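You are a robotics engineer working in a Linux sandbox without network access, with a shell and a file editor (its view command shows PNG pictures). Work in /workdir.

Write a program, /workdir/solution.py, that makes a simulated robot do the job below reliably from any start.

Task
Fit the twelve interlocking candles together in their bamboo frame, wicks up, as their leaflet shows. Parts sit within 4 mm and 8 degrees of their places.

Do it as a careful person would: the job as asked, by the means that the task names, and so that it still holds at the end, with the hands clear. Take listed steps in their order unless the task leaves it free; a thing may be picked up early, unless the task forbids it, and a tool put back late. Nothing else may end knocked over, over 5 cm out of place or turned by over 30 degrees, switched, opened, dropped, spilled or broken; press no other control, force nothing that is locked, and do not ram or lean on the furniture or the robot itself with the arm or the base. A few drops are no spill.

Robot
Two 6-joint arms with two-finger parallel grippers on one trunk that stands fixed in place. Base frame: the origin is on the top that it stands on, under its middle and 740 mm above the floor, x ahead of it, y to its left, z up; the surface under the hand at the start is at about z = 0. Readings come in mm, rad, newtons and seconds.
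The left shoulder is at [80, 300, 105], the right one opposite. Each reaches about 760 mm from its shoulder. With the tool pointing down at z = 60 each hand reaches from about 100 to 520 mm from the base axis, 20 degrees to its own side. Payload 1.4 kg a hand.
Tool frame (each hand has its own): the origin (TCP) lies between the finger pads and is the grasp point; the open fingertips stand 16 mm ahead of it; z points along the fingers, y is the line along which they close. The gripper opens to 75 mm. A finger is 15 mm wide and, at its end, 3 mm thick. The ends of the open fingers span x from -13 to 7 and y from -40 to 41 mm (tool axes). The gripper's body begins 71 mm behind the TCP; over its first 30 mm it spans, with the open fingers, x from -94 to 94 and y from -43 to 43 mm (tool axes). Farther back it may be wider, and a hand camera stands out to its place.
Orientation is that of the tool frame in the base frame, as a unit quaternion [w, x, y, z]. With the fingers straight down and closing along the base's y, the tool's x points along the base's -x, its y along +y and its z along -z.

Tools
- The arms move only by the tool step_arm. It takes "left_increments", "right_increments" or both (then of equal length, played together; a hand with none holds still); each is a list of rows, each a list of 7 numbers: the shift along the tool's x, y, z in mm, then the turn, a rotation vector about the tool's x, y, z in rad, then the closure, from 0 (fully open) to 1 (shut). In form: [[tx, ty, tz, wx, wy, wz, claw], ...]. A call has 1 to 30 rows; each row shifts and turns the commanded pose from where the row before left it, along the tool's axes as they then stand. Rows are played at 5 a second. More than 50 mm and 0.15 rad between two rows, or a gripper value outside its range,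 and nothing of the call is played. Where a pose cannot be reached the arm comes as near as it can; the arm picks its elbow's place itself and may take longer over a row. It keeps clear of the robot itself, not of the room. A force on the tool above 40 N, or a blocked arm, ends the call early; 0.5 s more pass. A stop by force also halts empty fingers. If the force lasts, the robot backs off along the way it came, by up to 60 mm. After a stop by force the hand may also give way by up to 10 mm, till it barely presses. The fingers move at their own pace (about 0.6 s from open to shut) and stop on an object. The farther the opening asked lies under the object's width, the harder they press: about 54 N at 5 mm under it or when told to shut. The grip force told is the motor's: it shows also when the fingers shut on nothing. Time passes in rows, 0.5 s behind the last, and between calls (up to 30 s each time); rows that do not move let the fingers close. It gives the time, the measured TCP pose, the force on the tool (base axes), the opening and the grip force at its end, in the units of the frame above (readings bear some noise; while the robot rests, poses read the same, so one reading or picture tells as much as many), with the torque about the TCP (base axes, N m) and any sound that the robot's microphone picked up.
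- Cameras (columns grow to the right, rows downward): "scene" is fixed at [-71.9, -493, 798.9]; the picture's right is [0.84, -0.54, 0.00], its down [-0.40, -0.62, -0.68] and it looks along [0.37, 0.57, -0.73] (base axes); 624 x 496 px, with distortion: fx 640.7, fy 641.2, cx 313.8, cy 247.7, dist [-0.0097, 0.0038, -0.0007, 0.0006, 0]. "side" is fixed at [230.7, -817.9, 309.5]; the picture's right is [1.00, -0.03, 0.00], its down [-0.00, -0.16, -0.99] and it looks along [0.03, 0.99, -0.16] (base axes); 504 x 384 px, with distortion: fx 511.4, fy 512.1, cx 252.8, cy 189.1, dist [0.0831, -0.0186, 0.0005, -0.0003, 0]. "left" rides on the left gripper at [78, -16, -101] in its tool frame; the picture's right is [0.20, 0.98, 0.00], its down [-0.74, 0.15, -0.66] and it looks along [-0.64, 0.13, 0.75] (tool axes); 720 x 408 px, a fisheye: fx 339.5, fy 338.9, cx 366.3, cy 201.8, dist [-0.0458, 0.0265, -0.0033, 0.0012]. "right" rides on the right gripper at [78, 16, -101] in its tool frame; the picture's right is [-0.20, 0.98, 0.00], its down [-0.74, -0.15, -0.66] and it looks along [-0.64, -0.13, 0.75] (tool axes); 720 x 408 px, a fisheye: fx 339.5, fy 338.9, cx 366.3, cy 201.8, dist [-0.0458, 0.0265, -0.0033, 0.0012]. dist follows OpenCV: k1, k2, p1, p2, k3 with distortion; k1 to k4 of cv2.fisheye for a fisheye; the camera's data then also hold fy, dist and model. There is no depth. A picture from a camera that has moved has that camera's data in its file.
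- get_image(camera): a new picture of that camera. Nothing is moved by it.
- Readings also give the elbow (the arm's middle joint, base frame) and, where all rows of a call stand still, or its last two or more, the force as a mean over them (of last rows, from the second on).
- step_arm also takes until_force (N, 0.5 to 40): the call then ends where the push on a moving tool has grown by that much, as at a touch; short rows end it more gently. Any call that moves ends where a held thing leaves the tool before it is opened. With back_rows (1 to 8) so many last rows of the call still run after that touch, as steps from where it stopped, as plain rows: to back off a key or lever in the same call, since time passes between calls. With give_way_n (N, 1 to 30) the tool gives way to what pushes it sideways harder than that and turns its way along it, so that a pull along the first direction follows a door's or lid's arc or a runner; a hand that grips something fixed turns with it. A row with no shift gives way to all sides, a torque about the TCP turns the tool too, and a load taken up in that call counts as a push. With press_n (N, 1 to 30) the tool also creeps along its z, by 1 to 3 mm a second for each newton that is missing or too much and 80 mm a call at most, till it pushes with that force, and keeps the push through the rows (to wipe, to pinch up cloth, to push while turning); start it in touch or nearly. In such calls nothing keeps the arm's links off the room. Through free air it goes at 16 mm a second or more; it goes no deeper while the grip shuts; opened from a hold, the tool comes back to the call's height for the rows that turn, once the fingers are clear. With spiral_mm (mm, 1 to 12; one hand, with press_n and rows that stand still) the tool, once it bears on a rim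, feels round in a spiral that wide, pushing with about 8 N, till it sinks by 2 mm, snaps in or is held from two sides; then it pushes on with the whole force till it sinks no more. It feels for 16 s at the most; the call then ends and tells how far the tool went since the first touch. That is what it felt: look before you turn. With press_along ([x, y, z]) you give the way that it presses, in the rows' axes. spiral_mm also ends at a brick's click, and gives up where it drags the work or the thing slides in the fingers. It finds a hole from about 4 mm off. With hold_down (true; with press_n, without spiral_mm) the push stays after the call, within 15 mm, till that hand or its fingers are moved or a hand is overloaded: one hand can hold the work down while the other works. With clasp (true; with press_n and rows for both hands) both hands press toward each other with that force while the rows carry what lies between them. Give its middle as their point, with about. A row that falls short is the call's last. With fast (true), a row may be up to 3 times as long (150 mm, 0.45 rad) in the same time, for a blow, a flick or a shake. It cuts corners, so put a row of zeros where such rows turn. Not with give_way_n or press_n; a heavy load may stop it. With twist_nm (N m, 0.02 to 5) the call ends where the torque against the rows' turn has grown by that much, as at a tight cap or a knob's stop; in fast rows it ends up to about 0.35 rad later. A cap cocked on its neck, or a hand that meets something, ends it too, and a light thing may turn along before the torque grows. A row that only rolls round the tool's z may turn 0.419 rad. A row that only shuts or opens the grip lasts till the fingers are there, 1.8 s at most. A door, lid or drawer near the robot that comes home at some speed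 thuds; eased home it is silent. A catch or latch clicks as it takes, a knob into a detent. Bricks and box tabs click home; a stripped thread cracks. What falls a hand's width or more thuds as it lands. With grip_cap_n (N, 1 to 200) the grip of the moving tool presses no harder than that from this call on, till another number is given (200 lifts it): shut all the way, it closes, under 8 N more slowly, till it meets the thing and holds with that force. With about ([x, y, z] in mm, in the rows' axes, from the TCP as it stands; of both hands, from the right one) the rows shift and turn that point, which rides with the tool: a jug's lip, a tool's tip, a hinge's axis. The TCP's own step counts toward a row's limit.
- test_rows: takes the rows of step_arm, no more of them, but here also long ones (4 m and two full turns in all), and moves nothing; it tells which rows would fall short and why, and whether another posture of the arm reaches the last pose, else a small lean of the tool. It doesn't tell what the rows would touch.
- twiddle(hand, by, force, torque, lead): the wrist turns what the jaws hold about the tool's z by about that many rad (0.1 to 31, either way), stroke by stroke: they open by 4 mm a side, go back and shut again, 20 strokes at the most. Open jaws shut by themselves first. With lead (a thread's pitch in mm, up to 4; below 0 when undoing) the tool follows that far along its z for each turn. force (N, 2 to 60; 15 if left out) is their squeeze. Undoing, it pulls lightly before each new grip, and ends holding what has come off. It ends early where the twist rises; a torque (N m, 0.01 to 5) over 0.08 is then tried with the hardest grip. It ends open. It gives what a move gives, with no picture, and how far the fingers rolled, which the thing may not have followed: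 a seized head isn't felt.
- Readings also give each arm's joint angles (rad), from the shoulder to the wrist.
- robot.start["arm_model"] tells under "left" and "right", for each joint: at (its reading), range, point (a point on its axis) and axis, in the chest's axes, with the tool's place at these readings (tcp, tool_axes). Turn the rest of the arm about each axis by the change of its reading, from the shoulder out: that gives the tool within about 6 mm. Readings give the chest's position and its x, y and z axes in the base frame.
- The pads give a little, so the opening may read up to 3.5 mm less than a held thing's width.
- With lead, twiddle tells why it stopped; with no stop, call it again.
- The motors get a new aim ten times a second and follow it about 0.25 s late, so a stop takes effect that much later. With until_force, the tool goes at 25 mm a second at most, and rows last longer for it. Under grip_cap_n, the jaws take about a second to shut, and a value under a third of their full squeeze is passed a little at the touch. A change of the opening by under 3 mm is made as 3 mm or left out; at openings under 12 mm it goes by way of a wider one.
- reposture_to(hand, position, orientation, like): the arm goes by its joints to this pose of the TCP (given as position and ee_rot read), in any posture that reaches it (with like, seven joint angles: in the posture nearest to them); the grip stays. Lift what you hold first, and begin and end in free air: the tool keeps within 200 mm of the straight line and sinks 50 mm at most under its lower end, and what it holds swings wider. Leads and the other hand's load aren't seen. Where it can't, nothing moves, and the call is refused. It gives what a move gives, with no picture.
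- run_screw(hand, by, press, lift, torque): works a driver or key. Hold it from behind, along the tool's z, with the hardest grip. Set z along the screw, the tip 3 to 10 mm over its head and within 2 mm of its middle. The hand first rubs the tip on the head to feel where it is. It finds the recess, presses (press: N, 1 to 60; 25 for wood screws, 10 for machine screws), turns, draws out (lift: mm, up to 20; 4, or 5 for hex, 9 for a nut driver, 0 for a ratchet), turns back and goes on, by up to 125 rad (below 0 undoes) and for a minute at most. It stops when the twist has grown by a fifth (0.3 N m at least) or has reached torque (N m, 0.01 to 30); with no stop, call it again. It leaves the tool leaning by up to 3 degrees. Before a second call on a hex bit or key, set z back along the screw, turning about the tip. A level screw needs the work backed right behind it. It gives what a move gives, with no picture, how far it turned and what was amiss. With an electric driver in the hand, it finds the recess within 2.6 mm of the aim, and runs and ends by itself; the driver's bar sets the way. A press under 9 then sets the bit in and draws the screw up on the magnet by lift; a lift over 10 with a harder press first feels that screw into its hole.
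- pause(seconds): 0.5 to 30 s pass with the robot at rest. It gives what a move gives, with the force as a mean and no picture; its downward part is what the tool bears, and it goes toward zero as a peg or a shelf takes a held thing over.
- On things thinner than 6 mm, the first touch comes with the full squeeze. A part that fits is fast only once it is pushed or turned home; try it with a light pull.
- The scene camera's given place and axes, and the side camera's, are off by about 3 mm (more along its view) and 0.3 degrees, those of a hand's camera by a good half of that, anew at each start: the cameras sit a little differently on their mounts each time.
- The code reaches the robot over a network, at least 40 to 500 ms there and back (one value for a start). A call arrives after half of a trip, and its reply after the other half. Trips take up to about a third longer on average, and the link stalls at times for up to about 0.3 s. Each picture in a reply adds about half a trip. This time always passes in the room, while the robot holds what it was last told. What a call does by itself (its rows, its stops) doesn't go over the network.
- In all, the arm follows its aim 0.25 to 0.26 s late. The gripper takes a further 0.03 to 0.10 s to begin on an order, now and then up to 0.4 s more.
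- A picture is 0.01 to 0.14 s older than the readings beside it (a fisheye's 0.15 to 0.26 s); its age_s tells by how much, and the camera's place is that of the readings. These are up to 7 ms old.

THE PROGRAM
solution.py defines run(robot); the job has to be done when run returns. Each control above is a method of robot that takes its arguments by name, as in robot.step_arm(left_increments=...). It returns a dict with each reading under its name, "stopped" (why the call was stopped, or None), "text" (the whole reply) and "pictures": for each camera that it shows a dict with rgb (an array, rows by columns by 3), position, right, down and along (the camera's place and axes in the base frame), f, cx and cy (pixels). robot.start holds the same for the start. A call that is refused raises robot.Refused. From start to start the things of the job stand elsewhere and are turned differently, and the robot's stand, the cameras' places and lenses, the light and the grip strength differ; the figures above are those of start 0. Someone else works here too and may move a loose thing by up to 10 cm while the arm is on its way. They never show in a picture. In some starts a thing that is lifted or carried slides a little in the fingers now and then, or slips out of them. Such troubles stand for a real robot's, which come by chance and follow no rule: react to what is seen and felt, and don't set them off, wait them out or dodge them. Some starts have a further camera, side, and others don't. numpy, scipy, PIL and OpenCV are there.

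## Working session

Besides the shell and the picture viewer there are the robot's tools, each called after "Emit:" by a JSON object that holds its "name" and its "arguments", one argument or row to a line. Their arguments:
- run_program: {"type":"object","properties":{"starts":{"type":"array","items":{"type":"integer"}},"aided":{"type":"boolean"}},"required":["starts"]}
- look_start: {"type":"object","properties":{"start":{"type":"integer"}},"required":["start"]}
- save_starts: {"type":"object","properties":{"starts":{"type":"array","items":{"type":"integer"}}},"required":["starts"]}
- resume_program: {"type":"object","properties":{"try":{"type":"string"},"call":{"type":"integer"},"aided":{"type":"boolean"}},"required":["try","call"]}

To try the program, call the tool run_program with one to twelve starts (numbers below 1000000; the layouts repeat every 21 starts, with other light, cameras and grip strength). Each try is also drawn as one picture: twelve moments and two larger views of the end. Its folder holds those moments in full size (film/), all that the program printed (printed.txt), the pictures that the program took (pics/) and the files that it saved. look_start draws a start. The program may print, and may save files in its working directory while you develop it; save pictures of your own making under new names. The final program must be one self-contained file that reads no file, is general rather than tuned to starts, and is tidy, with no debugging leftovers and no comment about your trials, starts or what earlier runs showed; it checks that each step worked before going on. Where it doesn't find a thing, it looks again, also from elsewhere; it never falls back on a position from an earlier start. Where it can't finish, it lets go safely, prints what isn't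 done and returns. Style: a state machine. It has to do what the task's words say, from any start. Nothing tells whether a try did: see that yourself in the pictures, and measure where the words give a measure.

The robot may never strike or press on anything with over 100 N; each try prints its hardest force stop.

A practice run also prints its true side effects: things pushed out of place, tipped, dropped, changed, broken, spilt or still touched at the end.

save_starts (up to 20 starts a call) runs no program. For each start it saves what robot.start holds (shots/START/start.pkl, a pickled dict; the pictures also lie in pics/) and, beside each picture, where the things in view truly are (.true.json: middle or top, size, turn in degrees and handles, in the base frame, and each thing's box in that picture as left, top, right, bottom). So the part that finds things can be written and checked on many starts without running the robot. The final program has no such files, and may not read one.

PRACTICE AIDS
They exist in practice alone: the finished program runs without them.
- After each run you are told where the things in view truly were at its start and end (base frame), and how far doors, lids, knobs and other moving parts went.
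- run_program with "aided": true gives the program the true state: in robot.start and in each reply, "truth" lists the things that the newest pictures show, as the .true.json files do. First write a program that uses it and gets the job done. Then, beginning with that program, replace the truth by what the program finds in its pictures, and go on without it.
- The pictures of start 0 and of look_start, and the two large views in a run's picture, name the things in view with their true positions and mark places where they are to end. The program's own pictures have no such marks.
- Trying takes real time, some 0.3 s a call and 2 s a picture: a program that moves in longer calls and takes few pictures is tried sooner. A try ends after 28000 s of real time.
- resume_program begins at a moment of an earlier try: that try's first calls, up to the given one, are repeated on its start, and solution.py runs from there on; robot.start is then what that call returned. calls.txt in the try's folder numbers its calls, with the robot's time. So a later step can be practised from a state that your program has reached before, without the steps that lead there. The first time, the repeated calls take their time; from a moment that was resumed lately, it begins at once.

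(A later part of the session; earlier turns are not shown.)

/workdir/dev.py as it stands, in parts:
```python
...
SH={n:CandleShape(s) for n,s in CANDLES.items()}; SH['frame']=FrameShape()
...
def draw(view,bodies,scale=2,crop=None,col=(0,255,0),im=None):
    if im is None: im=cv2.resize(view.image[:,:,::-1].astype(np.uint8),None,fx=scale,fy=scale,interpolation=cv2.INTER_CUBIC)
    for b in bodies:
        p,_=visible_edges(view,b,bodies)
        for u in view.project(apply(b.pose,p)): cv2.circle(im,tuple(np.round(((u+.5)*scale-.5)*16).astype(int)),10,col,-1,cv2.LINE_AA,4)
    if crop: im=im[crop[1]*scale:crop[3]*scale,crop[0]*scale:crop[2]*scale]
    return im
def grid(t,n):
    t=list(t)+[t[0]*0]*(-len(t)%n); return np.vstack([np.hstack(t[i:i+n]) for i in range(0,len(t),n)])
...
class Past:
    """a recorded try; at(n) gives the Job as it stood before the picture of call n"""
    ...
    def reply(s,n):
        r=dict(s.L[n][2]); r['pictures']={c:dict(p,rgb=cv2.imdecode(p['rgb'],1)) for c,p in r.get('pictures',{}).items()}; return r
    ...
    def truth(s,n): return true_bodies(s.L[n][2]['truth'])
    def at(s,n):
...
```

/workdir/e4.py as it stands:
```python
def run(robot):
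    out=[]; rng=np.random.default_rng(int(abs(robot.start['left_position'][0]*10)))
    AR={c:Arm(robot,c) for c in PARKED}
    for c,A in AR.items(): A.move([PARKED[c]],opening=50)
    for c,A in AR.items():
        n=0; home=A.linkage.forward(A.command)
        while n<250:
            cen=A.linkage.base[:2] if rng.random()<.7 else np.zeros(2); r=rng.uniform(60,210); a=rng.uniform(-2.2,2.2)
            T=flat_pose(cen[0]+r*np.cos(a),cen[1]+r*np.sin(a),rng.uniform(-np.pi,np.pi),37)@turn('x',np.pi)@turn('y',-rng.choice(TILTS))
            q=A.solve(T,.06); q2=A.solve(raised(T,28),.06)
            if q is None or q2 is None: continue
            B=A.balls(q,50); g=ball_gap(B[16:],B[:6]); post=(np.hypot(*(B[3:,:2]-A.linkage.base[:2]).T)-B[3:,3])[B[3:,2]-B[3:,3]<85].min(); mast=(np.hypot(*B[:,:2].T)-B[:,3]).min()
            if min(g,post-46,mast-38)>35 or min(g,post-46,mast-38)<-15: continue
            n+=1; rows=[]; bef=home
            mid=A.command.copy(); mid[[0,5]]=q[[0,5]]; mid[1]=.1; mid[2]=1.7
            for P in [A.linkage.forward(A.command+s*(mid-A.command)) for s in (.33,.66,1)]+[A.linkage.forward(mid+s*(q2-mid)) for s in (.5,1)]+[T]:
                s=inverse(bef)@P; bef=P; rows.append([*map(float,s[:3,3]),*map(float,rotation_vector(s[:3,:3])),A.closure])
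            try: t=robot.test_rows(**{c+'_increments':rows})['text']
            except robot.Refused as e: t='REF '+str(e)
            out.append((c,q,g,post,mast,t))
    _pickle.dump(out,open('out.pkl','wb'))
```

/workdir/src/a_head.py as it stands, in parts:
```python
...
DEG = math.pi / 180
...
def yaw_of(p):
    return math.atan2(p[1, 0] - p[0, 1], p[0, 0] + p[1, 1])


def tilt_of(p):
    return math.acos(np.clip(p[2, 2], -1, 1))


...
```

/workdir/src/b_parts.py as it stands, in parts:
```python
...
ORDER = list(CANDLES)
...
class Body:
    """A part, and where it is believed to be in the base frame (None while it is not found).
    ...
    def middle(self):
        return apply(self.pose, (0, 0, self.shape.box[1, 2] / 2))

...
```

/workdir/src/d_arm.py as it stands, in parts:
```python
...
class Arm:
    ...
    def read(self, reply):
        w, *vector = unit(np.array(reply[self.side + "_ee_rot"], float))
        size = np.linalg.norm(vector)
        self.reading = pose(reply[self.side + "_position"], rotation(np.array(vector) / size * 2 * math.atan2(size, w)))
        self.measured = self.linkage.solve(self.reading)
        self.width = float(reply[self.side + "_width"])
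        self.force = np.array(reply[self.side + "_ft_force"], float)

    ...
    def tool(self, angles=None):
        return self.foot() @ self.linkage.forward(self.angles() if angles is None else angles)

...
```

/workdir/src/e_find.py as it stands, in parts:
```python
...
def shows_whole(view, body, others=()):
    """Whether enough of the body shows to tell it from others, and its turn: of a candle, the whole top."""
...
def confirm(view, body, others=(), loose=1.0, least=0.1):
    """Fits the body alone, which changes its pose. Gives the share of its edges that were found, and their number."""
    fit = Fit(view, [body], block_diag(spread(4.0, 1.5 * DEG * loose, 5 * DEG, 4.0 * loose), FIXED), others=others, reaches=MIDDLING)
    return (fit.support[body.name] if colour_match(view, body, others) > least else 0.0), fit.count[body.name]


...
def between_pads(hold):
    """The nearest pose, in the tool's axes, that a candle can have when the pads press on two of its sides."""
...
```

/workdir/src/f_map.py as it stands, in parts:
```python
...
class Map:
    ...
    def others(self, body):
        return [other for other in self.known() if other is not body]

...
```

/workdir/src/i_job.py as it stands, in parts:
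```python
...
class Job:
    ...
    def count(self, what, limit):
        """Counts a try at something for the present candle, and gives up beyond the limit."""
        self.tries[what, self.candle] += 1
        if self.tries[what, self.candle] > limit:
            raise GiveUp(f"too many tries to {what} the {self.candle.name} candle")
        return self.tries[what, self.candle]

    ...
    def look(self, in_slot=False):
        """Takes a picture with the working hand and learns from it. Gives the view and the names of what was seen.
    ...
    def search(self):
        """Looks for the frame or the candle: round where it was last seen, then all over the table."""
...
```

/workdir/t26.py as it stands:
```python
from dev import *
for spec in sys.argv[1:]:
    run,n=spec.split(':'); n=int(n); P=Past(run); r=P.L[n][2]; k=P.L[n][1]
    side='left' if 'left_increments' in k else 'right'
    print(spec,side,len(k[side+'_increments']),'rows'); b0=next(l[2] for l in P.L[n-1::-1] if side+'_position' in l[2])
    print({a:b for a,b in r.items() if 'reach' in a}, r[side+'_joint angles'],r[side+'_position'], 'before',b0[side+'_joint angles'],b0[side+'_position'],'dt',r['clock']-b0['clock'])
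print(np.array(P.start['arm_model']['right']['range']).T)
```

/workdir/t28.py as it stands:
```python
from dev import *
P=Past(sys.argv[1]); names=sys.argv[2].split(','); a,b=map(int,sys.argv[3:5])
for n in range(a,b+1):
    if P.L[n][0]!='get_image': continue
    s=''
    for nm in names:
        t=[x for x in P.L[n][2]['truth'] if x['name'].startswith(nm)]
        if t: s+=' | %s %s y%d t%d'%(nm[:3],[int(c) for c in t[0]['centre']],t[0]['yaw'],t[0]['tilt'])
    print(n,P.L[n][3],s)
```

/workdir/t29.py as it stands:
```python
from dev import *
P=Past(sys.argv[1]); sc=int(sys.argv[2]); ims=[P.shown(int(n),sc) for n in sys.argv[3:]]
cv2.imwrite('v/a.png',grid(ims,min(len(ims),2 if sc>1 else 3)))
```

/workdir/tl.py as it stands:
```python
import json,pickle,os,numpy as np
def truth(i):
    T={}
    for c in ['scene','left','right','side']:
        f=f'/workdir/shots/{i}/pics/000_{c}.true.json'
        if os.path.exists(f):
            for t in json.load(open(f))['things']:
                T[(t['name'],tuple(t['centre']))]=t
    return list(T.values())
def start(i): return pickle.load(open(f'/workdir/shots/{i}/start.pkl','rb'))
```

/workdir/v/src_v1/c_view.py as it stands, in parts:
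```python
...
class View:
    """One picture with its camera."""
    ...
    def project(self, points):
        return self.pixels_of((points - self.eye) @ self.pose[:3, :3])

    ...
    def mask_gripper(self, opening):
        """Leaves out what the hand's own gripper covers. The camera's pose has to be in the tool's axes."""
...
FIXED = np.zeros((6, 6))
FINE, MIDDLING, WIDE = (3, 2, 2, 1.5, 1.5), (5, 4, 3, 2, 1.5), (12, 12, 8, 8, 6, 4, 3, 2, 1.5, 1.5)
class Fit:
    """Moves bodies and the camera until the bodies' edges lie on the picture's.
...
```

View /workdir/v/a.png

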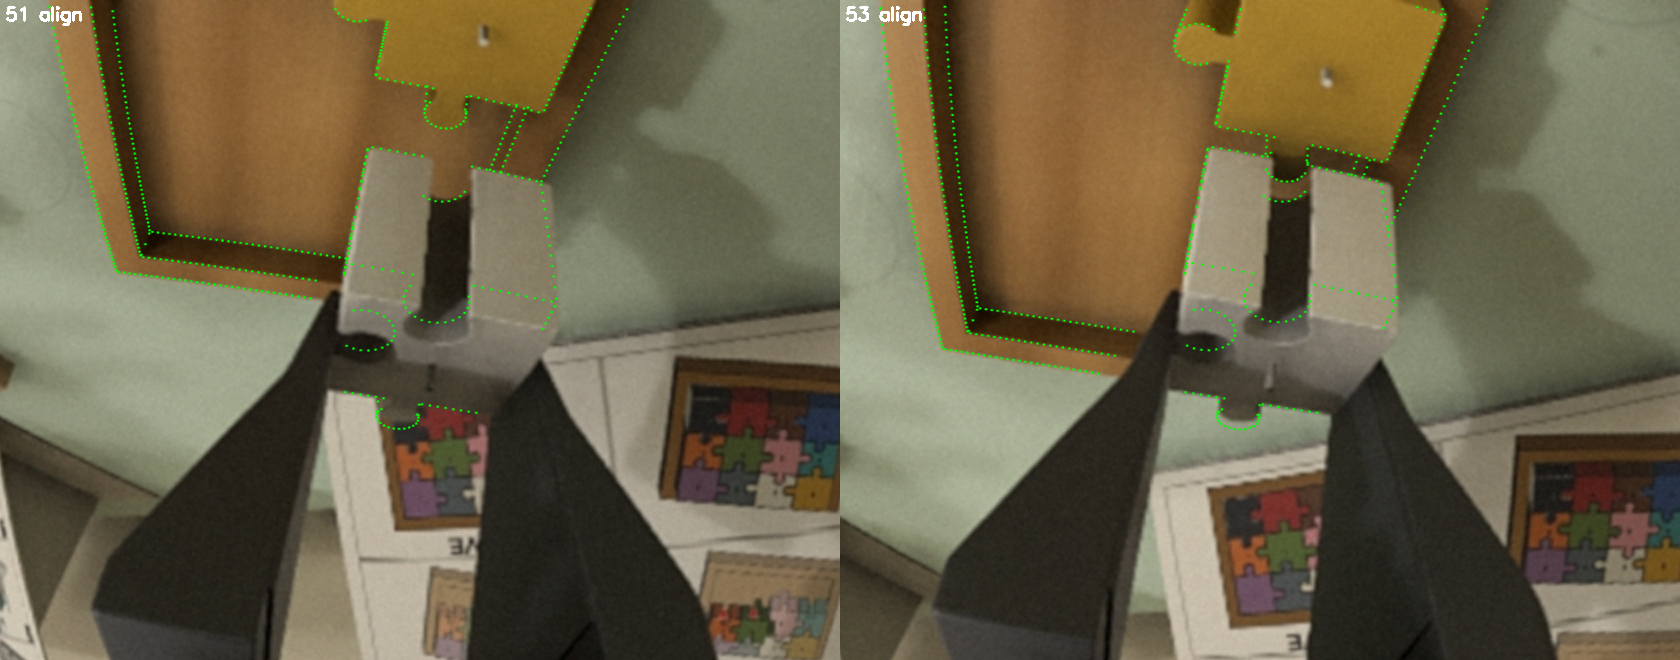

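```bash
cd /workdir && cat > t30.py <<'E'
from dev import *
D=[]
for d in sorted(glob.glob('runs/01[45]*')):
    try: P=Past(d[5:]+'/'[:0]) if False else None
    except: pass
    import os
    if not os.path.exists(d+'/snaps.pkl'): continue
    P=Past(d[5:])
    for n in sorted(P.snaps):
        if P.snaps[n]['hold'] is None: continue
        J=P.at(n); A=J.arm; pic=P.L[n][2]['pictures'][A.side]
        t=[x for x in P.L[n][2]['truth'] if x['name'].startswith(J.candle.name)]
        D.append(dict(run=d[5:],n=n,name=J.candle.name,hold=J.hold,lens=A.lens,tool=A.tool(),width=A.width,pic=pic,truth=t[0] if t else None,tag=P.L[n][3]))
pickle.dump(D,open('v/held.pkl','wb')); print(len(D))
E
export OMP_NUM_THREADS=1 OPENBLAS_NUM_THREADS=1; python3 t30.py
cat > t31.py <<'E'
from dev import *
D=pickle.load(open('v/held.pkl','rb'))
def view_of(d):
    v=View(dict(d['pic'],rgb=cv2.imdecode(d['pic']['rgb'],1))); v.pose=d['lens']; v.mask_gripper(d['width']); v.pose=d['tool']@d['lens']; return v
if __name__=='__main__':
  S=[]
  for d in D:
    v=view_of(d); c=Body(d['name'],SH[d['name']]); tool=d['tool']; axes=block_diag(tool[:3,:3],tool[:3,:3]); r=[]
    for slide,swing,reaches in ((1.2,0.7,MIDDLING),(4.0,6.0,WIDE)):
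        f=c.at(tool@between_pads(d['hold'])); cov=axes@np.diag([slide,.3,slide,.25*DEG,swing*DEG,.25*DEG])**2@axes.T
        F=Fit(v,[f],block_diag(cov,FIXED),reaches=reaches); r.append((F.support[c.name],tilt_of(f.pose)/DEG,F.count[c.name]))
    t=d['truth']['tilt'] if d['truth'] else -1; S.append((r[0][0],d['name']))
    if r[0][0]<.62 or abs(r[0][1]-t)>2.2: print(d['run'],d['n'],d['tag'],d['name'],'true',t,np.round(r[0],2),np.round(r[1],2))
  for n in ORDER: print(n,np.percentile([s for s,m in S if m==n],[5,25,50,75]))
E
python3 t31.py
```

```text
426
014_start12 154 set_down green true 13 [  0.17  15.78 141.  ] [  0.61  15.91 166.  ]
014_start13 32 set_down yellow true 3 [  0.63   7.78 103.  ] [  0.64   7.78 103.  ]
014_start13 62 set_down white true 0 [  0.41   7.6  152.  ] [  0.4    7.54 152.  ]
014_start13 176 set_down green true 5 [  0.63   8.17 146.  ] [  0.69   8.81 151.  ]
014_start13 276 set_down black true 8 [  0.39  15.59 157.  ] [  0.4   15.63 157.  ]
014_start2 171 set_down orange true 12 [  0.62  15.45 136.  ] [  0.61  15.45 135.  ]
014_start4 159 set_down pink true 5 [  0.29   8.03 158.  ] [  0.66   9.59 162.  ]
014_start8 32 set_down yellow true 13 [  0.26  15.95 112.  ] [  0.3   16.15 109.  ]
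015_start22 51 align white true 0 [  0.35   0.91 167.  ] [  0.51   9.62 162.  ]
015_start22 53 align white true 10 [  0.52   0.5  162.  ] [  0.5    5.21 165.  ]
015_start22 105 align grey true 0 [  0.34   0.32 177.  ] [  0.74   0.85 176.  ]
015_start22 232 align blue true 0 [  0.55   0.61 202.  ] [  0.57   0.63 203.  ]
015_start24 143 set_down green true 1 [  0.26   8.25 206.  ] [  0.3    8.22 201.  ]
015_start24 258 align red true 7 [  0.43   0.66 184.  ] [  0.85   6.52 172.  ]
015_start28 32 set_down yellow true 0 [  0.27   7.39 187.  ] [  0.26   7.44 186.  ]
015_start30 200 align brown true 0 [  0.57   0.37 135.  ] [  0.57   0.36 135.  ]
015_start30 243 set_down black true 10 [  0.41  15.81 144.  ] [  0.44  15.77 144.  ]
015_start32 143 align grey true 5 [  0.59   4.9  173.  ] [  0.62   4.69 177.  ]
015_start32 145 align grey true 2 [  0.57   0.06 174.  ] [  0.58   0.08 175.  ]
015_start32 187 set_down grey true 5 [  0.35   0.36 144.  ] [  0.56   6.   182.  ]
015_start32 219 set_down purple true 4 [  0.62   7.41 158.  ] [  0.63   7.42 158.  ]
015_start32 266 set_down pink true 3 [  0.42   7.83 222.  ] [  0.42   7.85 221.  ]
015_start35 232 set_down red true 9 [  0.34  15.99 177.  ] [  0.38  15.91 180.  ]
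015_start35 260 set_down black true 3 [  0.67   7.41 140.  ] [  0.65   7.42 141.  ]
yellow [0.56 0.84 0.87 0.9 ]
white [0.51 0.78 0.86 0.91]
grey [0.58 0.71 0.81 0.85]
purple [0.68 0.79 0.81 0.85]
teal [0.76 0.84 0.88 0.92]
pink [0.63 0.75 0.85 0.91]
green [0.61 0.73 0.79 0.82]
orange [0.78 0.81 0.84 0.89]
blue [0.66 0.81 0.87 0.91]
brown [0.67 0.71 0.76 0.83]
red [0.55 0.78 0.82 0.86]
black [0.53 0.77 0.83 0.86]
```

```bash
cd /workdir && python3 t28.py 015_start32 grey,white,yellow 70 200; awk -F'[[|]' '$2>=74 && $2<=137' runs/015_start32/trace.txt | grep -v settle | cut -c1-190
```

```text
71 align  | gre [252, 137, 77] y94 t0 | whi [244, 168, 31] y-85 t0 | yel [236, 203, 31] y-85 t0
73 align  | gre [252, 138, 70] y95 t0 | whi [244, 168, 31] y-85 t0 | yel [236, 203, 31] y-85 t0
84 align  | gre [251, 139, 77] y95 t1 | whi [244, 169, 31] y-85 t0 | yel [236, 203, 31] y-85 t0
86 align  | gre [251, 138, 70] y94 t0 | whi [244, 169, 31] y-85 t0 | yel [236, 203, 31] y-85 t0
97 align  | gre [250, 140, 78] y95 t1 | whi [244, 169, 31] y-85 t0 | yel [236, 203, 31] y-85 t0
99 align  | gre [251, 138, 70] y94 t0 | whi [244, 169, 31] y-85 t0 | yel [236, 203, 31] y-85 t0
110 set_down  | gre [349, 167, 47] y-180 t1 | whi [244, 169, 31] y-85 t0 | yel [236, 204, 31] y-85 t0
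115 approach  | gre [350, 166, 17] y-180 t0 | whi [244, 169, 31] y-85 t0 | yel [236, 204, 31] y-85 t0
121 align  | gre [253, 139, 78] y95 t0 | whi [244, 169, 31] y-85 t0 | yel [236, 204, 31] y-85 t0
123 align  | gre [252, 139, 68] y95 t1 | whi [244, 169, 31] y-85 t0 | yel [236, 204, 31] y-85 t0
130 check  | gre [252, 138, 42] y94 t6 | whi [244, 170, 31] y-84 t1 | yel [235, 205, 31] y-84 t0
137 check  | gre [250, 140, 41] y94 t8 | whi [243, 170, 32] y-85 t3 | yel [235, 205, 31] y-85 t0
143 align  | gre [250, 140, 83] y96 t5 | whi [243, 170, 31] y-83 t0 | yel [235, 205, 31] y-85 t0
145 align  | gre [253, 139, 69] y96 t2 | whi [243, 170, 31] y-83 t0 | yel [235, 205, 31] y-85 t0
152 check  | gre [251, 139, 42] y94 t4 | whi [243, 170, 31] y-83 t0 | yel [235, 205, 31] y-85 t0
159 check  | gre [250, 139, 41] y94 t7 | whi [243, 170, 32] y-86 t3 | yel [235, 205, 31] y-85 t0
165 align  | gre [249, 139, 83] y94 t4 | whi [243, 169, 31] y-84 t0 | yel [235, 205, 31] y-86 t0
167 align  | gre [252, 138, 69] y95 t1 | whi [243, 169, 31] y-84 t0 | yel [235, 205, 31] y-86 t0
174 check  | gre [251, 139, 42] y96 t4 | whi [243, 169, 31] y-85 t0 | yel [235, 205, 31] y-86 t0
181 check  | gre [248, 139, 40] y95 t10 | whi [241, 169, 34] y-85 t6 | yel [233, 205, 32] y-85 t3
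187 set_down  | gre [349, 167, 50] y179 t5 | whi [242, 170, 31] y-84 t0 | yel [234, 205, 31] y-85 t0
192 approach  | gre [351, 165, 17] y179 t0 | whi [242, 170, 31] y-84 t0 | yel [234, 205, 31] y-85 t0
194 approach  | gre [351, 165, 17] y179 t0 | whi [242, 170, 31] y-84 t0 | yel [234, 205, 31] y-85 t0
[74|22|57] align -> insert 
[75|22|57]      glide to 26.6 [-0.19  0.41 -0.24] F [-0.5 -0.4  0.6]
[76|22|57]      glide to 6.5 [-0.57  0.35  4.33] F [-1.8 -3.3 15.6]
[77|22|57]      glide to 15.5 [ 0.04 -0.44 -0.39] F [-0.6  1.7 -1.1]
[78|22|57]      glide to 6.5 [0.51 0.14 4.21] F [-0.3 -4.  15. ]
[79|22|57]      glide to 15.5 [ 0.2   0.46 -1.03] F [ 0.9 -0.2 -0.5]
[80|22|57]      glide to 6.5 [0.69 1.32 3.89] F [-1.  -3.8 16. ]
[81|22|57]      glide to 15.5 [ 0.8   1.03 -1.01] F [-1.4 -0.6 -1.4]
[81|22|57] insert -> back_out width 34.1
[82|22|57]      glide to 32.1 [ 0.31 -0.03 -1.87] F [ 0.  -0.4 -1.1]
[83|22|57] back_out -> align 
[84|23|58]    look gre whi pur tea ora red bla fra shift [0.2 0.  0.1] hold change [-0.02 -0.    0.2 ] [-0.04  0.17  0.02] off [-0.49  0.83 46.64] [ 0.28 -0.66  0.78] entry [-1.8  -0.24 -0.5
[86|24|59]    look gre whi pur tea ora red bla fra shift [0.1 0.1 0.1] hold change [ 0.02 -0.01 -0.17] [ 0.02 -0.12 -0.03] off [-0.69 -0.07 38.74] [-0.22 -0.16 -0.19] entry [-1.75 -0.18 -0.5
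[87|24|59] align -> insert 
[88|24|59]      glide to 26.6 [-0.04 -0.07  0.18] F [1.  0.1 0.6]
[89|24|59]      glide to 6.5 [0.18 0.13 4.58] F [-1.1 -2.8 14.3]
[90|24|59]      glide to 15.5 [ 0.19  0.85 -0.15] F [ 0.  -0.5 -1. ]
[91|24|59]      glide to 6.5 [0.35 1.03 4.33] F [ 0.  -2.6 14.6]
[92|24|59]      glide to 15.5 [ 0.65  0.75 -0.89] F [-1.   0.1 -0.6]
[93|24|59]      glide to 6.5 [0.64 1.19 4.25] F [-0.1 -3.8 14.9]
[94|24|59]      glide to 15.5 [ 0.33  1.42 -0.89] F [-1.2  0.6 -1.5]
[94|24|59] insert -> back_out width 34.1
[95|24|59]      glide to 31.9 [ 0.39 -0.32 -1.07] F [ 0.1 -1.  -2. ]
[96|24|59] back_out -> align 
[97|25|60]    look gre whi pur tea ora red bla fra shift [-0.2 -0.4 -0.3] hold change [0.01 0.01 0.08] [-0.02  0.06  0.07] off [-0.93  1.41 46.43] [ 0.81 -0.62  0.64] entry [-2.01 -0.08 -0.5
[99|26|61]    look gre whi pur tea ora red bla fra shift [ 0.1 -0.3  0.2] hold change [ 0.09 -0.04 -0.16] [0.04 0.08 0.02] off [-0.72 -0.36 38.64] [ 0.09  0.14 -0.47] entry [-1.69  0.01  0. 
[100|26|61] align -> insert 
[101|26|62]      glide to 26.6 [-0.44  0.2   0.8 ] F [0.2 0.2 0.8]
[102|26|62]      glide to 6.5 [-0.45  0.23  4.55] F [-0.4 -3.6 12.9]
[103|26|62]      glide to 15.5 [-0.55  0.14 -0.1 ] F [-0.4  0.2 -1.4]
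[104|26|62]      glide to 6.5 [0.04 0.82 4.33] F [-0.8 -2.2 10.7]
[105|26|62]      glide to 15.5 [ 0.04  0.93 -0.49] F [-0.6  0.5 -0.7]
[106|26|62]      glide to 6.5 [0.62 1.39 4.11] F [-0.7 -3.6 14.7]
[107|26|62]      glide to 15.5 [ 0.52  0.91 -1.11] F [ 0.  -1.1 -1. ]
[107|26|62] insert -> back_out width 34.1
[108|26|62]      glide to 32.1 [ 0.1   0.18 -1.28] F [ 0.4  0.4 -0.5]
[108|26|62] back_out -> put_aside 
[108|26|62] put_aside -> carry grey left (2, 0, 0) detour to [350. 160.] at None
[109|26|62] carry -> set_down width 34.1
[110|27|62]    look gre tea gre bla shift [0.4 0.8 0.2] hold change [-0.13 -0.05 -0.11] [ 0.13 -0.83  0.14]
[111|27|62]      glide to -0.8 [ 0.36 -0.6   1.32] F [0.8 0.4 3.7]
[113|27|62]      glide to 28.0 [ 1.   -0.1  -2.06] F [-0.7 -0.8 -0.9]
[113|27|62] set_down -> choose 
[113|27|62] choose -> approach grey left (3, 0, 0) IN at [350. 159.]
[115|28|63]    look yel whi gre bla fra shift [-0.8  0.5 -0. ] 
[116|28|63] approach -> grip 
[117|28|63]      glide to 0.0 [ 0.03 -0.78  0.88] F [0.1 0.4 0.2]
[119|28|63]      glide to 28.0 [ 0.49  0.18 -1.79] F [ 0.9 -0.6 -1.5]
[119|28|63] grip -> carry width 34.4
[120|28|63] carry -> align width 34.4
[121|29|64]    look gre yel whi tea pin gre ora blu bro fra shift [ 0.3 -0.2  0. ] hold change [-0.21  0.16 -0.43] [-0.22 -0.44  0.29] off [ 0.74  0.16 47.37] [ 0.03 -0.61 -0.32] entry [-1.7
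[123|30|64]    look gre yel whi tea pin gre ora bro bla fra shift [ 0.2 -0.1 -0.1] hold change [-0.03  0.06  0.04] [-0.09  0.03 -0.03] off [ 0.32  0.02 37.59] [0.21 0.09 0.2 ] entry [-1.76 -
[124|30|64] align -> insert 
[125|30|64]      glide to 26.6 [ 0.06 -0.15  0.43] F [ 1.1  0.2 -0.2]
[126|30|64]      glide to 13.5 [ 0.58 -0.3   0.28] F [ 0.2 -0.3 -0.1]
[126|30|64] insert -> release width 34.4
[128|30|64]      glide to 25.6 [ 0.74 -0.8  -1.75] F [-0.3  0.6 -0.9]
[129|30|64] release -> check 
[130|31|65]    look yel whi tea pin gre ora bro bla fra shift [-0.6 -0.  -0.4] 
[130|31|65]    judge grey [-0.48 -1.3  11.6 ] tilt 5.4 yaw -1.5
[130|31|65] check -> press 
[132|31|65]      glide to 8.0 [-5.54  1.2   1.79] F [-0.6 -0.1  5. ]
[133|31|65]      glide to 2.0 [-8.66  1.44  5.25] F [ 1.4 -0.4 17. ]
[134|31|65]      glide to -4.0 [-10.58   2.38   8.61] F [ 1.1  0.1 27.5]
[135|31|65]      glide to 28.0 [-0.58 -2.04 -2.04] F [-1.   0.5 -0.9]
[136|31|65] press -> check felt 4.6
[137|32|65]    look yel whi tea pin gre ora blu bro bla fra shift [0.3 0.2 0.6] 
[137|32|65]    judge grey [-0.93 -1.92 10.52] tilt 7.2 yaw -0.0
[137|32|65] check -> regrip 
```

```bash
cd /workdir && python3 - <<'E'
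import glob,re,numpy as np
np.set_printoptions(precision=2,suppress=True)
R={}
for f in sorted(glob.glob('runs/01[45]*/trace.txt')):
    L=open(f).read().splitlines(); 
    for i,l in enumerate(L):
        if 'align -> insert' in l:
            j=i+1;k=0
            while 'glide' in L[j]:
                v=list(map(float,re.findall(r'-?\d+\.?\d*',L[j].split('glide to')[1]))); R.setdefault(k,[]).append((v,f[5:-10],L[j][:5])); j+=1;k+=1
for k in (0,1,2):
    A=np.array([r[0] for r in R[k]]); print(k,len(A),'lat',np.percentile(np.hypot(A[:,1],A[:,2]),[50,90,97]),'dz',np.percentile(A[:,3],[3,50,90,97]),'Fz',np.percentile(A[:,6],[3,50,90,97]))
    for r in R[k]:
        if r[0][3]>1.7 or np.hypot(*r[0][1:3])>2.2: print('   ',r)
E
```

```text
0 192 lat [0.52 0.93 1.38] dz [-2.52 -0.17  0.77  1.13] Fz [-0.93  0.3   0.8   1.35]
    ([26.6, 2.86, -1.92, 3.46, 0.9, -1.3, 10.8], '015_start22', '[55|1')
    ([26.6, -8.65, -2.85, -1.0, -1.7, -2.8, 3.6], '015_start22', '[148|')
1 192 lat [0.67 1.19 1.45] dz [-1.82  0.24  1.12  2.33] Fz [-0.6   0.5   3.99  8.5 ]
    ([6.5, 0.94, -0.53, 4.51, 0.3, -1.7, 9.5], '014_start12', '[102|')
    ([7.5, -0.54, 0.48, 2.17, -3.1, 0.7, 9.3], '014_start2', '[208|')
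    ([9.0, -0.19, 0.55, 2.78, -2.0, 1.2, 7.2], '014_start6', '[213|')
    ([6.5, 16.73, -10.0, 9.07, 2.7, -3.0, 13.8], '015_start22', '[56|1')
    ([15.5, -3.17, 0.77, -0.98, -1.0, -0.9, 2.1], '015_start22', '[149|')
    ([6.5, -0.57, 0.35, 4.33, -1.8, -3.3, 15.6], '015_start32', '[76|2')
    ([6.5, 0.18, 0.13, 4.58, -1.1, -2.8, 14.3], '015_start32', '[89|2')
    ([6.5, -0.45, 0.23, 4.55, -0.4, -3.6, 12.9], '015_start32', '[102|')
2 53 lat [0.83 1.5  1.84] dz [-1.11  0.21  0.82  0.93] Fz [-1.23  0.6   3.94  4.86]
    ([15.5, 4.3, -3.27, 0.62, -1.1, 1.1, 1.9], '015_start22', '[57|1')
```

```bash
cd /workdir && awk -F'[[|]' '$2>=60 && $2<=71' runs/015_start32/trace.txt | grep -v settle | cut -c1-150; awk -F'[[|]' '$2>=187 && $2<=202' runs/015_start32/trace.txt | grep -v settle | cut -c1-150; python3 t29.py 015_start32 1 65 71 115 121 192 194
```

```text
[60|17|52] release -> check 
[61|18|53]    look yel gre pur ora blu bro red bla fra shift [ 0.4 -0.2  0.1] 
[61|18|53]    judge white [-0.26 -1.72  0.84] tilt 0.6 yaw -0.5
[61|18|53] check -> choose 
[61|18|53] choose -> approach grey left (3, 0, 0) IN at [397. 123.]
[63|19|54]    look yel whi gre tea ora bro red fra shift [-0.9 -0.2 -0.7] 
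[63|19|54] approach -> choose 
[63|19|54] choose -> approach grey left (2, 0, 0) IN at [397. 124.]
[65|20|54]    look gre tea ora blu bro bla shift [ 0.7  0.3 -0.2] 
[66|20|54] approach -> grip 
[67|20|54]      glide to 0.0 [ 0.1  -0.87 -0.52] F [0.  0.6 1. ]
[69|20|54]      glide to 28.0 [ 0.57 -0.81 -4.48] F [ 0.3  0.2 -0.9]
[69|20|54] grip -> carry width 34.1
[70|20|54] carry -> align width 34.1
[71|21|56]    look gre whi pur tea ora red bla fra shift [-0.3 -0.   0.3] hold change [0.01 0.16 0.28] [-0.06  0.34 -0.06] off [-0.07 -0.82 45.81] [ 0
[187|41|70]    look gre yel whi red bla fra shift [-0.3  0.9  0.1] hold change [ 2.32  0.62 -4.06] [0.09 6.25 0.17]
[188|41|70]      glide to -3.4 [1.36 0.57 0.92] F [ 0.6 -0.4  2.5]
[190|41|70]      glide to 28.0 [ 0.65 -0.24 -1.72] F [ 0.1  0.1 -1.3]
[190|41|70] set_down -> choose 
[190|41|70] choose -> approach grey left (2, 8, 0) IN at [351. 161.]
[192|42|71]    look gre tea gre bla shift [-0.3 -2.  -0.2] 
[192|42|71] approach -> choose 
[192|42|71] choose -> approach grey left (1, -16, 0) IN at [351. 158.]
[194|43|72]    look yel whi gre red bla fra shift [-0.   1.4 -0.6] 
[195|43|72] approach -> grip 
[196|43|72]      glide to 0.0 [0.27 0.14 0.58] F [-0.5  0.6  1.4]
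[198|43|72]      glide to 28.0 [ 0.99  0.47 -2.32] F [ 1.5 -0.1 -1.3]
[198|43|72] grip -> carry width 34.4
[200|43|72] carry -> align width 34.4
[201|44|73]    look gre yel whi pur tea pin gre ora blu bro fra shift [-2.1 -0.9 -0.6] hold change [ 0.37  0.03 -0.17] [ 0.   -0.24  0.11] off [-2.15 
```

View /workdir/v/a.png

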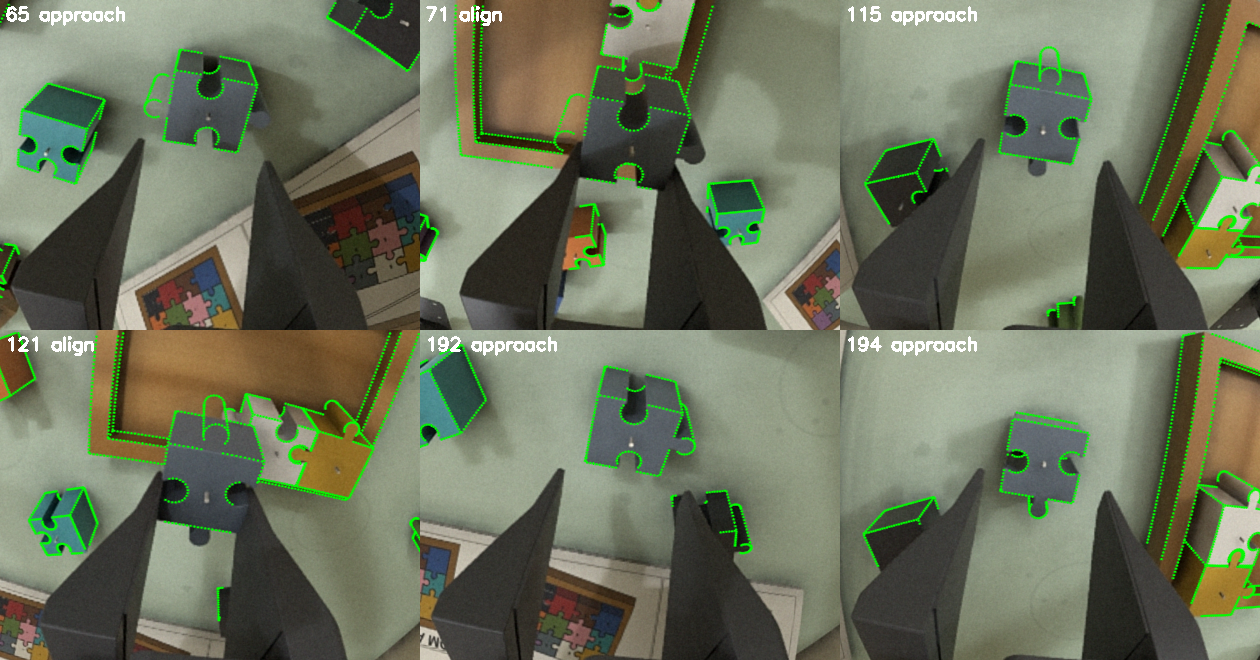

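```bash
cd /workdir && cat > t32.py <<'E'
from dev import *
P=Past(sys.argv[1]); name=sys.argv[2]; ims=[]
for n in map(int,sys.argv[3:]):
    J=P.at(n); c=J.world.candles[name]; print(n,'before yaw',yaw_of(c.pose)/DEG,'told',c.told_from,'true',yaw_of(P.truth(n)[name].pose)/DEG)
    v,seen=J.look(); print('  after',yaw_of(c.pose)/DEG,c.told_from,'whole',shows_whole(v,c,J.world.others(c)))
    for a in (0,90,180,270):
        f=search(v,c,(a+np.array([-4,0,4]))*DEG,3.0,J.world.others(c))
        if f:
            s=confirm(v,f,J.world.others(c)); print('   ',a,s)
            u=v.project(c.middle()).astype(int); u=np.clip(u,70,(650,338)); ims.append(draw(v,[f],2,(u[0]-70,u[1]-70,u[0]+70,u[1]+70)))
cv2.imwrite('v/a.png',grid(ims,4))
E
python3 t32.py 015_start32 grey 63 65
```

```text
63 before yaw 123.47478275138086 told 233.7459698454047 true 124.0
  after -56.43129498720911 165.41308171907485 whole True
    0 (0.7924075126647949, 184)
    90 (0.6245705485343933, 196)
    180 (0.7912710309028625, 209)
    270 (0.5951662063598633, 201)
65 before yaw -56.43129498716655 told 165.41308171907485 true 124.0
  after -56.16894477107657 165.41308171907485 whole True
    0 (0.7348342537879944, 202)
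    90 (0.6425962448120117, 188)
    180 (0.8104804754257202, 199)
    270 (0.588161051273346, 209)
```

View /workdir/v/a.png

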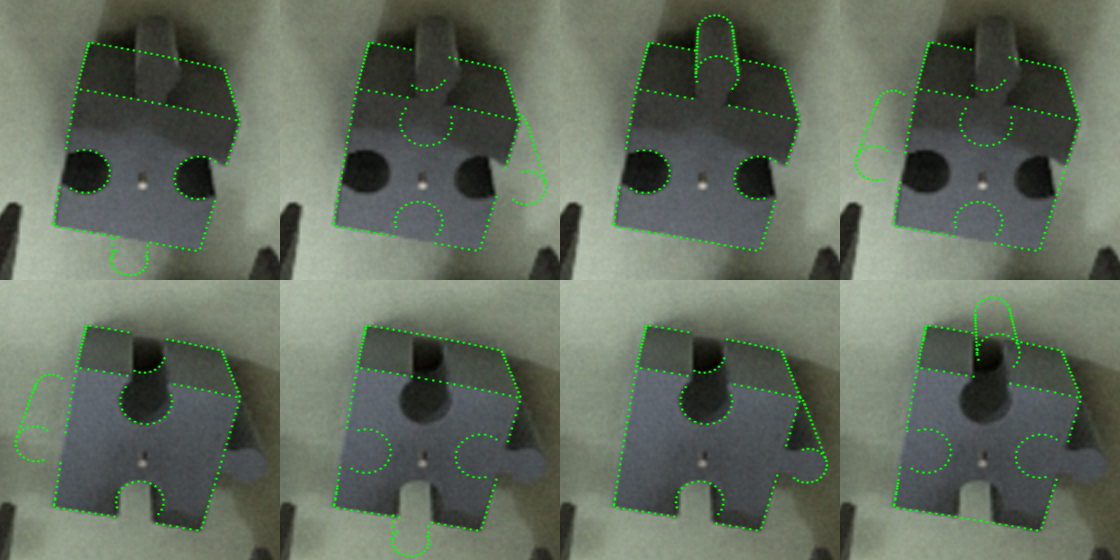

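```bash
cd /workdir && python3 t28.py 015_start39 blue 183 240; awk -F'[[|]' '$2>=183 && $2<=232' runs/015_start39/trace.txt | cut -c1-190; echo; awk -F'[[|]' '$2>=133 && $2<=147' runs/015_start39/trace.txt | grep -v settle| cut -c1-150;  python3 t28.py 015_start39 green 120 147
```

```text
185 check  | blu [499, -145, 17] y-163 t0
187 approach  | blu [499, -145, 17] y-163 t0
193 align  | blu [412, 54, 79] y-175 t5
195 align  | blu [390, 31, 77] y-175 t2
197 set_down  | blu [400, -113, 47] y65 t1
202 approach  | blu [404, -111, 17] y65 t0
211 search  | blu [416, -113, 23] y165 t90
213 search  | blu [416, -113, 23] y165 t90
216 search  | blu [416, -113, 23] y165 t90
218 search  | blu [416, -113, 23] y165 t90
220 search  | blu [416, -113, 23] y165 t90
228 check  | blu [416, -113, 23] y165 t90
230 check  | blu [416, -113, 23] y165 t90
232 check  | blu [416, -113, 23] y165 t90
234 search  | blu [416, -113, 23] y165 t90
236 search  | blu [416, -113, 23] y165 t90
239 search  | blu [416, -113, 23] y165 t90
[183|45|75]      glide to 22.0 [ 1.11  1.57 -1.73] F [-1.1 -1.4  0. ]
[184|45|75]      settle 1 [ 0.01 -0.31 -0.48]
[184|45|75] release -> check 
[185|46|76]    look yel whi gre pur tea pin gre bla fra shift [ 0.3 -0.3 -0.3] 
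[185|46|76]    judge orange [-1.55  0.78  1.51] tilt 0.8 yaw -1.7
[185|46|76] check -> choose 
[185|46|76] choose -> approach blue right (1, 16, 0) IN at [ 484. -169.]
[186|46|76]      settle 13 [-0.24  0.26 -0.12]
[187|47|77]    look gre pur ora blu bro bla fra shift [-1.4 -1.7 -0.7] 
[188|47|77]      settle 1 [ 0.    0.74 -0.89]
[188|47|77] approach -> grip 
[189|47|77]      glide to 0.0 [ 0.12  1.2  -1.39] F [ 2.6  0.  -0.8]
[191|47|77]      glide to 28.0 [1.64 0.05 0.69] F [-2.8 -1.3 -1.9]
[191|47|77] grip -> carry width 33.9
[192|47|77]      settle 12 [15.02 12.38  3.08]
[192|47|77] carry -> align width 33.9
[193|48|77]    look blu red fra shift [-0.6  1.4 -2. ] hold change [ 0.66  0.07 -0.67] [ 0.27 -0.65  0.64] off [16.63 14.84 47.41] [ 3.77 -3.34 -0.22] entry [ 0.5  -1.28 -1.  ]
[193|48|77] align -> carry 
[194|48|77]      settle 4 [-8.76 -7.38 -3.36]
[194|48|77] carry -> align width 33.9
[195|49|77]    look blu tea pin gre ora bro red fra shift [ 0.1 -0.6  1.1] hold change [ 0.45  0.22 -0.82] [0.04 0.06 0.04] off [-9.94 -8.84 45.25] [-0.88  0.97 -0.39] entry [ 0.73 -1.3  -1.
[195|49|77] align -> put_aside 
[195|49|78] put_aside -> carry blue right (1, 16, 0) detour to [ 390. -140.] at None
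[196|49|78]      settle 15 [-4.08 -3.48  1.84]
[196|49|78] carry -> set_down width 33.9
[197|50|78]    look blu yel fra shift [-0.3  1.8  0.8] hold change [-0.52 -0.2   0.97] [-0.31 -0.01 -0.24]
[198|50|78]      glide to -0.1 [-0.23 -0.51  0.33] F [1.9 0.8 6. ]
[200|50|78]      glide to 28.0 [ 0.16 -0.09 -2.57] F [-0.3  0.  -1. ]
[200|50|78] set_down -> choose 
[200|50|78] choose -> approach blue right (1, 24, 0) IN at [ 390. -141.]
[201|50|78]      settle 4 [-0.85 -0.71  0.09]
[202|51|79]    look yel blu shift [ 0.3 -1.   0. ] 
[203|51|79]      settle 1 [0.71 0.14 0.33]
[203|51|79] approach -> grip 
[204|51|79]      glide to 0.0 [-0.23 -0.88  0.16] F [-0.2 -1.   1.4]
[206|51|79]      glide to 28.0 [ 0.26 -0.64 -1.03] F [-2.  -0.9 -0.5]
[206|51|79] grip -> carry width 33.9
[207|51|79] carry RAISED Stopped('stopped in row 10 (right hand): the held thing left the tool; the commanded pose is now the measured one')
[209|51|79]      glide to 0.0 [-0.43 -0.58 -1.69] F [ 1.7 -0.3  0.3]
[209|51|79] recover -> choose width 0.0
[209|51|79] choose -> search 
[210|51|79]      settle 4 [ 0.13  0.04 -2.46]
[211|52|80]    look yel whi gre pur pin gre ora bro red fra shift [ 1.3 -0.3 -0.2] 
[212|52|80]      settle 7 [0.32 0.45 0.2 ]
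[213|53|80]    look yel whi gre tea pin gre bla fra shift [-0.7 -0.8  0.9] 
[215|53|80]      settle 9 [ 0.04 -0.98  0.8 ]
[216|54|81]    look yel whi gre pur tea pin gre fra shift [ 0.7 -0.1 -0.8] 
[217|54|81]      settle 8 [-0.72  0.26 -0.92]
[218|55|82]    look yel whi gre tea pin gre bro red fra shift [-0.9  0.7 -0.5] 
[219|55|82]      settle 7 [ 0.78  0.04 -0.15]
[220|56|82]    look yel whi tea pin bro bla fra shift [-1.5  0.1  1.1] 
[220|56|82]    judge blue [ 0.4  -0.15  6.79] tilt 0.5 yaw 3.0
[221|56|82]      settle 13 [-1.5   0.6   0.29]
[221|56|82] search -> press 
[222|56|82]      settle 12 [-3.13 -0.47 -0.85]
[223|56|82]      glide to 8.0 [-0.7  -0.9   0.25] F [0.2 0.  0.3]
[224|56|82]      glide to 2.0 [-1.22 -0.06  0.5 ] F [-1.3  0.3 -0.9]
[225|56|82]      glide to -4.0 [-0.44 -0.43  1.46] F [-1.2  1.3  0.4]
[226|56|82]      glide to 28.0 [ 0.42 -1.47  0.03] F [-1.5  1.4 -1.8]
[227|56|82]      settle 1 [-0.42 -0.42  0.58]
[227|56|82] press -> check felt -2.5
[228|57|83]    look yel gre pur tea pin gre ora bla fra shift [-1.2  0.1 -0.6] 
[229|57|83]      settle 6 [ 0.93  0.95 -0.87]
[230|58|84]    look yel whi gre pur tea pin gre ora bro fra shift [ 0.9 -0.1  0.3] 
[231|58|84]      settle 7 [-0.54 -0.22 -0.  ]
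[232|59|84]    look yel whi tea pin gre ora bro fra shift [-0.2  0.8 -0.1] 
[232|59|85] check -> choose 
[232|59|85] choose -> search 

[134|35|66]    look gre shift [ 0.6 -0.3 -1.4] 
[135|35|66] approach -> grip 
[136|35|66]      glide to 0.0 [ 0.05 -0.4  -0.34] F [-0.5  0.1  0.2]
[139|35|66]      glide to 28.0 [ 0.78 -0.22 -3.24] F [-1.3 -0.2 -0.9]
[139|35|66] grip -> choose width 50.7
[139|35|66] choose -> approach green left (0, 0, 0) IN at [466. 271.]
[141|36|67]    look  shift [0. 0. 0.] 
[141|36|67] approach -> choose 
[141|36|67] choose -> search 
[143|37|68]    look gre bro fra shift [ 0.5 -0.1  0.6] 
[143|37|68] search -> choose 
[143|37|68] choose -> approach green left (3, 0, 0) IN at [441. 223.]
[145|38|68]    look yel whi tea pin gre blu bro red fra shift [-0.5 -0.1  0. ] 
[146|38|68] approach -> grip 
[147|38|68]      glide to 0.0 [0.5  0.63 1.66] F [ 0.4  0.6 -0.5]
122 align  | gre [447, 300, 17] y-126 t0
124 align  | gre [447, 300, 17] y-126 t0
131 check  | gre [447, 300, 17] y-126 t0
134 approach  | gre [447, 300, 17] y-126 t0
141 approach  | gre [425, 251, 17] y-123 t0
143 search  | gre [425, 251, 17] y-123 t0
145 approach  | gre [425, 251, 17] y-123 t0
```

```bash
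cd /workdir && python3 t26.py 015_start28:233 | head -2; awk -F'[[|]' '$2>=228 && $2<=236' runs/015_start28/trace.txt | cut -c1-150; echo;  awk -F'[[|]' '$2>=99 && $2<=112' runs/015_start35/trace.txt | grep -v settle | cut -c1-150; python3 t28.py 015_start35 teal 90 112
```

```text
015_start28:233 left 30 rows
{'left hand out of reach, approached as far as the arm can': "row 27 (row 27: the arm would meet the robot's body; short by 13.0 mm and 0.14 rad)"} [1.279, -0.218, 0.0, 2.292, 1.382, 1.108, -1.511] [63.8, 166.1, 67.5] before [0.003, -0.415, 0.0, 1.951, 1.424, 1.571, 0.051] [216.5, 297.0, 170.8] dt 6.400000000000091
[229|54|89]      glide to 40.1 [0.71 1.34 0.61] F [-2.7 -2.1 -0.8]
[230|54|89]      settle 1 [ 0.93  0.49 -0.49]
[230|54|89] release -> check 
[231|55|90]    look tea fra shift [-0.   0.2  0.1] 
[231|55|90]    judge blue [ 2.71 -0.17 -0.26] tilt 1.1 yaw -0.3
[231|55|90] check -> choose 
[232|55|90]      settle 12 [-0.77  0.02  0.26]
[232|55|90] choose -> approach brown left (0, 16, 0) IN at [91. 81.]
[233|55|90] approach RAISED Stopped('left hand out of reach, approached as far as the arm can')
[235|55|90]      glide to 25.2 [-1.07  3.13 -1.9 ] F [ 0.2 -0.7 -0.8]
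[235|55|90] recover -> choose width 50.2

[99|25|55] release -> check 
[100|26|56]    look gre blu fra shift [-0.1  0.4 -0.1] 
[100|26|56]    judge purple [-1.67 -2.15  0.35] tilt 0.2 yaw -0.0
[100|26|56] check -> choose 
[101|26|56] choose -> approach teal right (0, -8, 0) detour to [330. -60.] at [ 321. -175.]
[103|27|58]    look blu shift [0.5 0.8 0.1] 
[103|27|58] approach -> choose 
[103|27|58] choose -> search 
[105|28|59]    look yel whi gre pin blu fra shift [ 0.4  0.6 -0.2] 
[107|29|62]    look blu shift [-0.2 -0.  -0.4] 
[110|30|63]    look tea blu shift [ 0.2 -0.4 -0. ] 
[110|30|63] search -> choose 
[110|30|63] choose -> approach teal right (3, 16, 0) IN at [ 344. -109.]
[112|31|65]    look yel whi gre pur tea pin blu fra shift [-0.4  0.1 -0. ] 
90 align  | tea [325, -173, 17] y-82 t0
92 align  | tea [325, -173, 17] y-82 t0
100 check  | tea [325, -173, 17] y-82 t0
103 approach  | tea [346, -107, 17] y-73 t0
105 search  | tea [346, -107, 17] y-73 t0
107 search  | tea [346, -107, 17] y-73 t0
110 search  | tea [346, -107, 17] y-73 t0
112 approach  | tea [346, -107, 17] y-73 t0
```

```bash
cd /workdir && grep -E "^(19[0-9]|20[0-9]) " runs/015_start39/calls.txt | tr '\n' ';'; ls runs/015_start39/film; grep -h "settle" runs/01[45]*/trace.txt | python3 -c "
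import sys,re,numpy as np
A=np.array([list(map(float,re.findall(r'-?\d+\.\d*',l.split('settle')[1]))) for l in sys.stdin]); n=np.linalg.norm(A,axis=1); print(len(n),np.percentile(n,[50,90,99]),np.sort(n)[-12:].round(1))"; python3 - <<'E'
import sys; sys.argv=['']
from dev import *
P=Past('015_start39')
for n in (191,192,194,196): r=P.L[n][2]; print(n,r['right_position'],r['right_ft_force'],r['right_torque'],r['right_joint angles'],r['left_position'],r['left_ft_force'],r['right_elbow'])
a=P.reply(193)['pictures']['right']['rgb'][:,:,::-1]; b=P.reply(195)['pictures']['right']['rgb'][:,:,::-1]; c=P.start['pictures']['scene']['rgb'][:,:,::-1]
cv2.imwrite('v/a.png',np.hstack([a,cv2.resize(c,(513,408))]))
J=P.at(193); print(J.arm.tool().round(2),J.arm.errors.round(3))
E
```

```text
190 403.6 s step_arm;191 405.1 s step_arm;192 409.1 s step_arm;193 409.3 s get_image;194 412.3 s step_arm;195 412.5 s get_image;196 419.6 s step_arm;197 419.8 s get_image;198 422.5 s step_arm;199 423.6 s step_arm;200 425.0 s step_arm;201 427.6 s step_arm;202 427.8 s get_image;203 430.2 s step_arm;204 432.0 s step_arm;205 433.6 s step_arm;206 435.7 s step_arm;207 438.3 s step_arm;208 439.6 s step_arm;209 440.5 s step_arm;00_0s.png
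01_31s.png
02_85s.png
03_114s.png
04_149s.png
05_194s.png
06_244s.png
07_311s.png
08_387s.png
09_480s.png
10_602s.png
11_712s.png
1668 [1.0374006  1.87362417 3.13858013] [ 3.8  4.2  4.5  5.   5.   5.3  5.4  5.7  7.2 11.9 13.  19.7]
191 [501.2, -117.9, 67.5] [-2.8, -1.3, -1.9] [-0.06, 0.0, 0.0] [0.377, 0.827, 0.0, 0.869, 1.388, 1.271, -1.531] [217.0, 312.1, 172.2] [-0.1, -0.1, -0.2] [258.9, -220.9, 284.0]
192 [413.8, 82.8, 107.2] [0.6, -0.7, -1.1] [0.15, -0.14, 0.02] [0.813, 1.045, 0.0, 0.312, 1.48, 1.335, -0.874] [217.1, 312.1, 172.2] [0.0, 0.9, 0.0] [231.0, -119.0, 238.0]
194 [392.5, 61.8, 101.1] [-2.0, -1.4, -1.4] [0.06, 0.02, 0.07] [0.819, 0.955, 0.0, 0.501, 1.491, 1.347, -0.873] [217.1, 312.2, 172.2] [0.1, -0.6, 0.3] [221.2, -128.0, 258.0]
196 [416.8, -122.4, 69.0] [0.1, -0.2, 0.2] [-0.03, 0.01, 0.01] [0.461, 0.435, 0.0, 1.499, 1.018, 1.759, 0.827] [217.1, 312.1, 172.2] [0.9, -0.1, -0.6] [178.1, -242.1, 344.0]
[[  0.03  -1.     0.05 413.52]
 [ -0.94  -0.01   0.33  49.25]
 [ -0.33  -0.06  -0.94 102.63]
 [  0.     0.     0.     1.  ]] [ -0.08   0.     0.01   0.03   0.01   0.04 -23.69   2.61   1.63  -0.01  -0.01]
```

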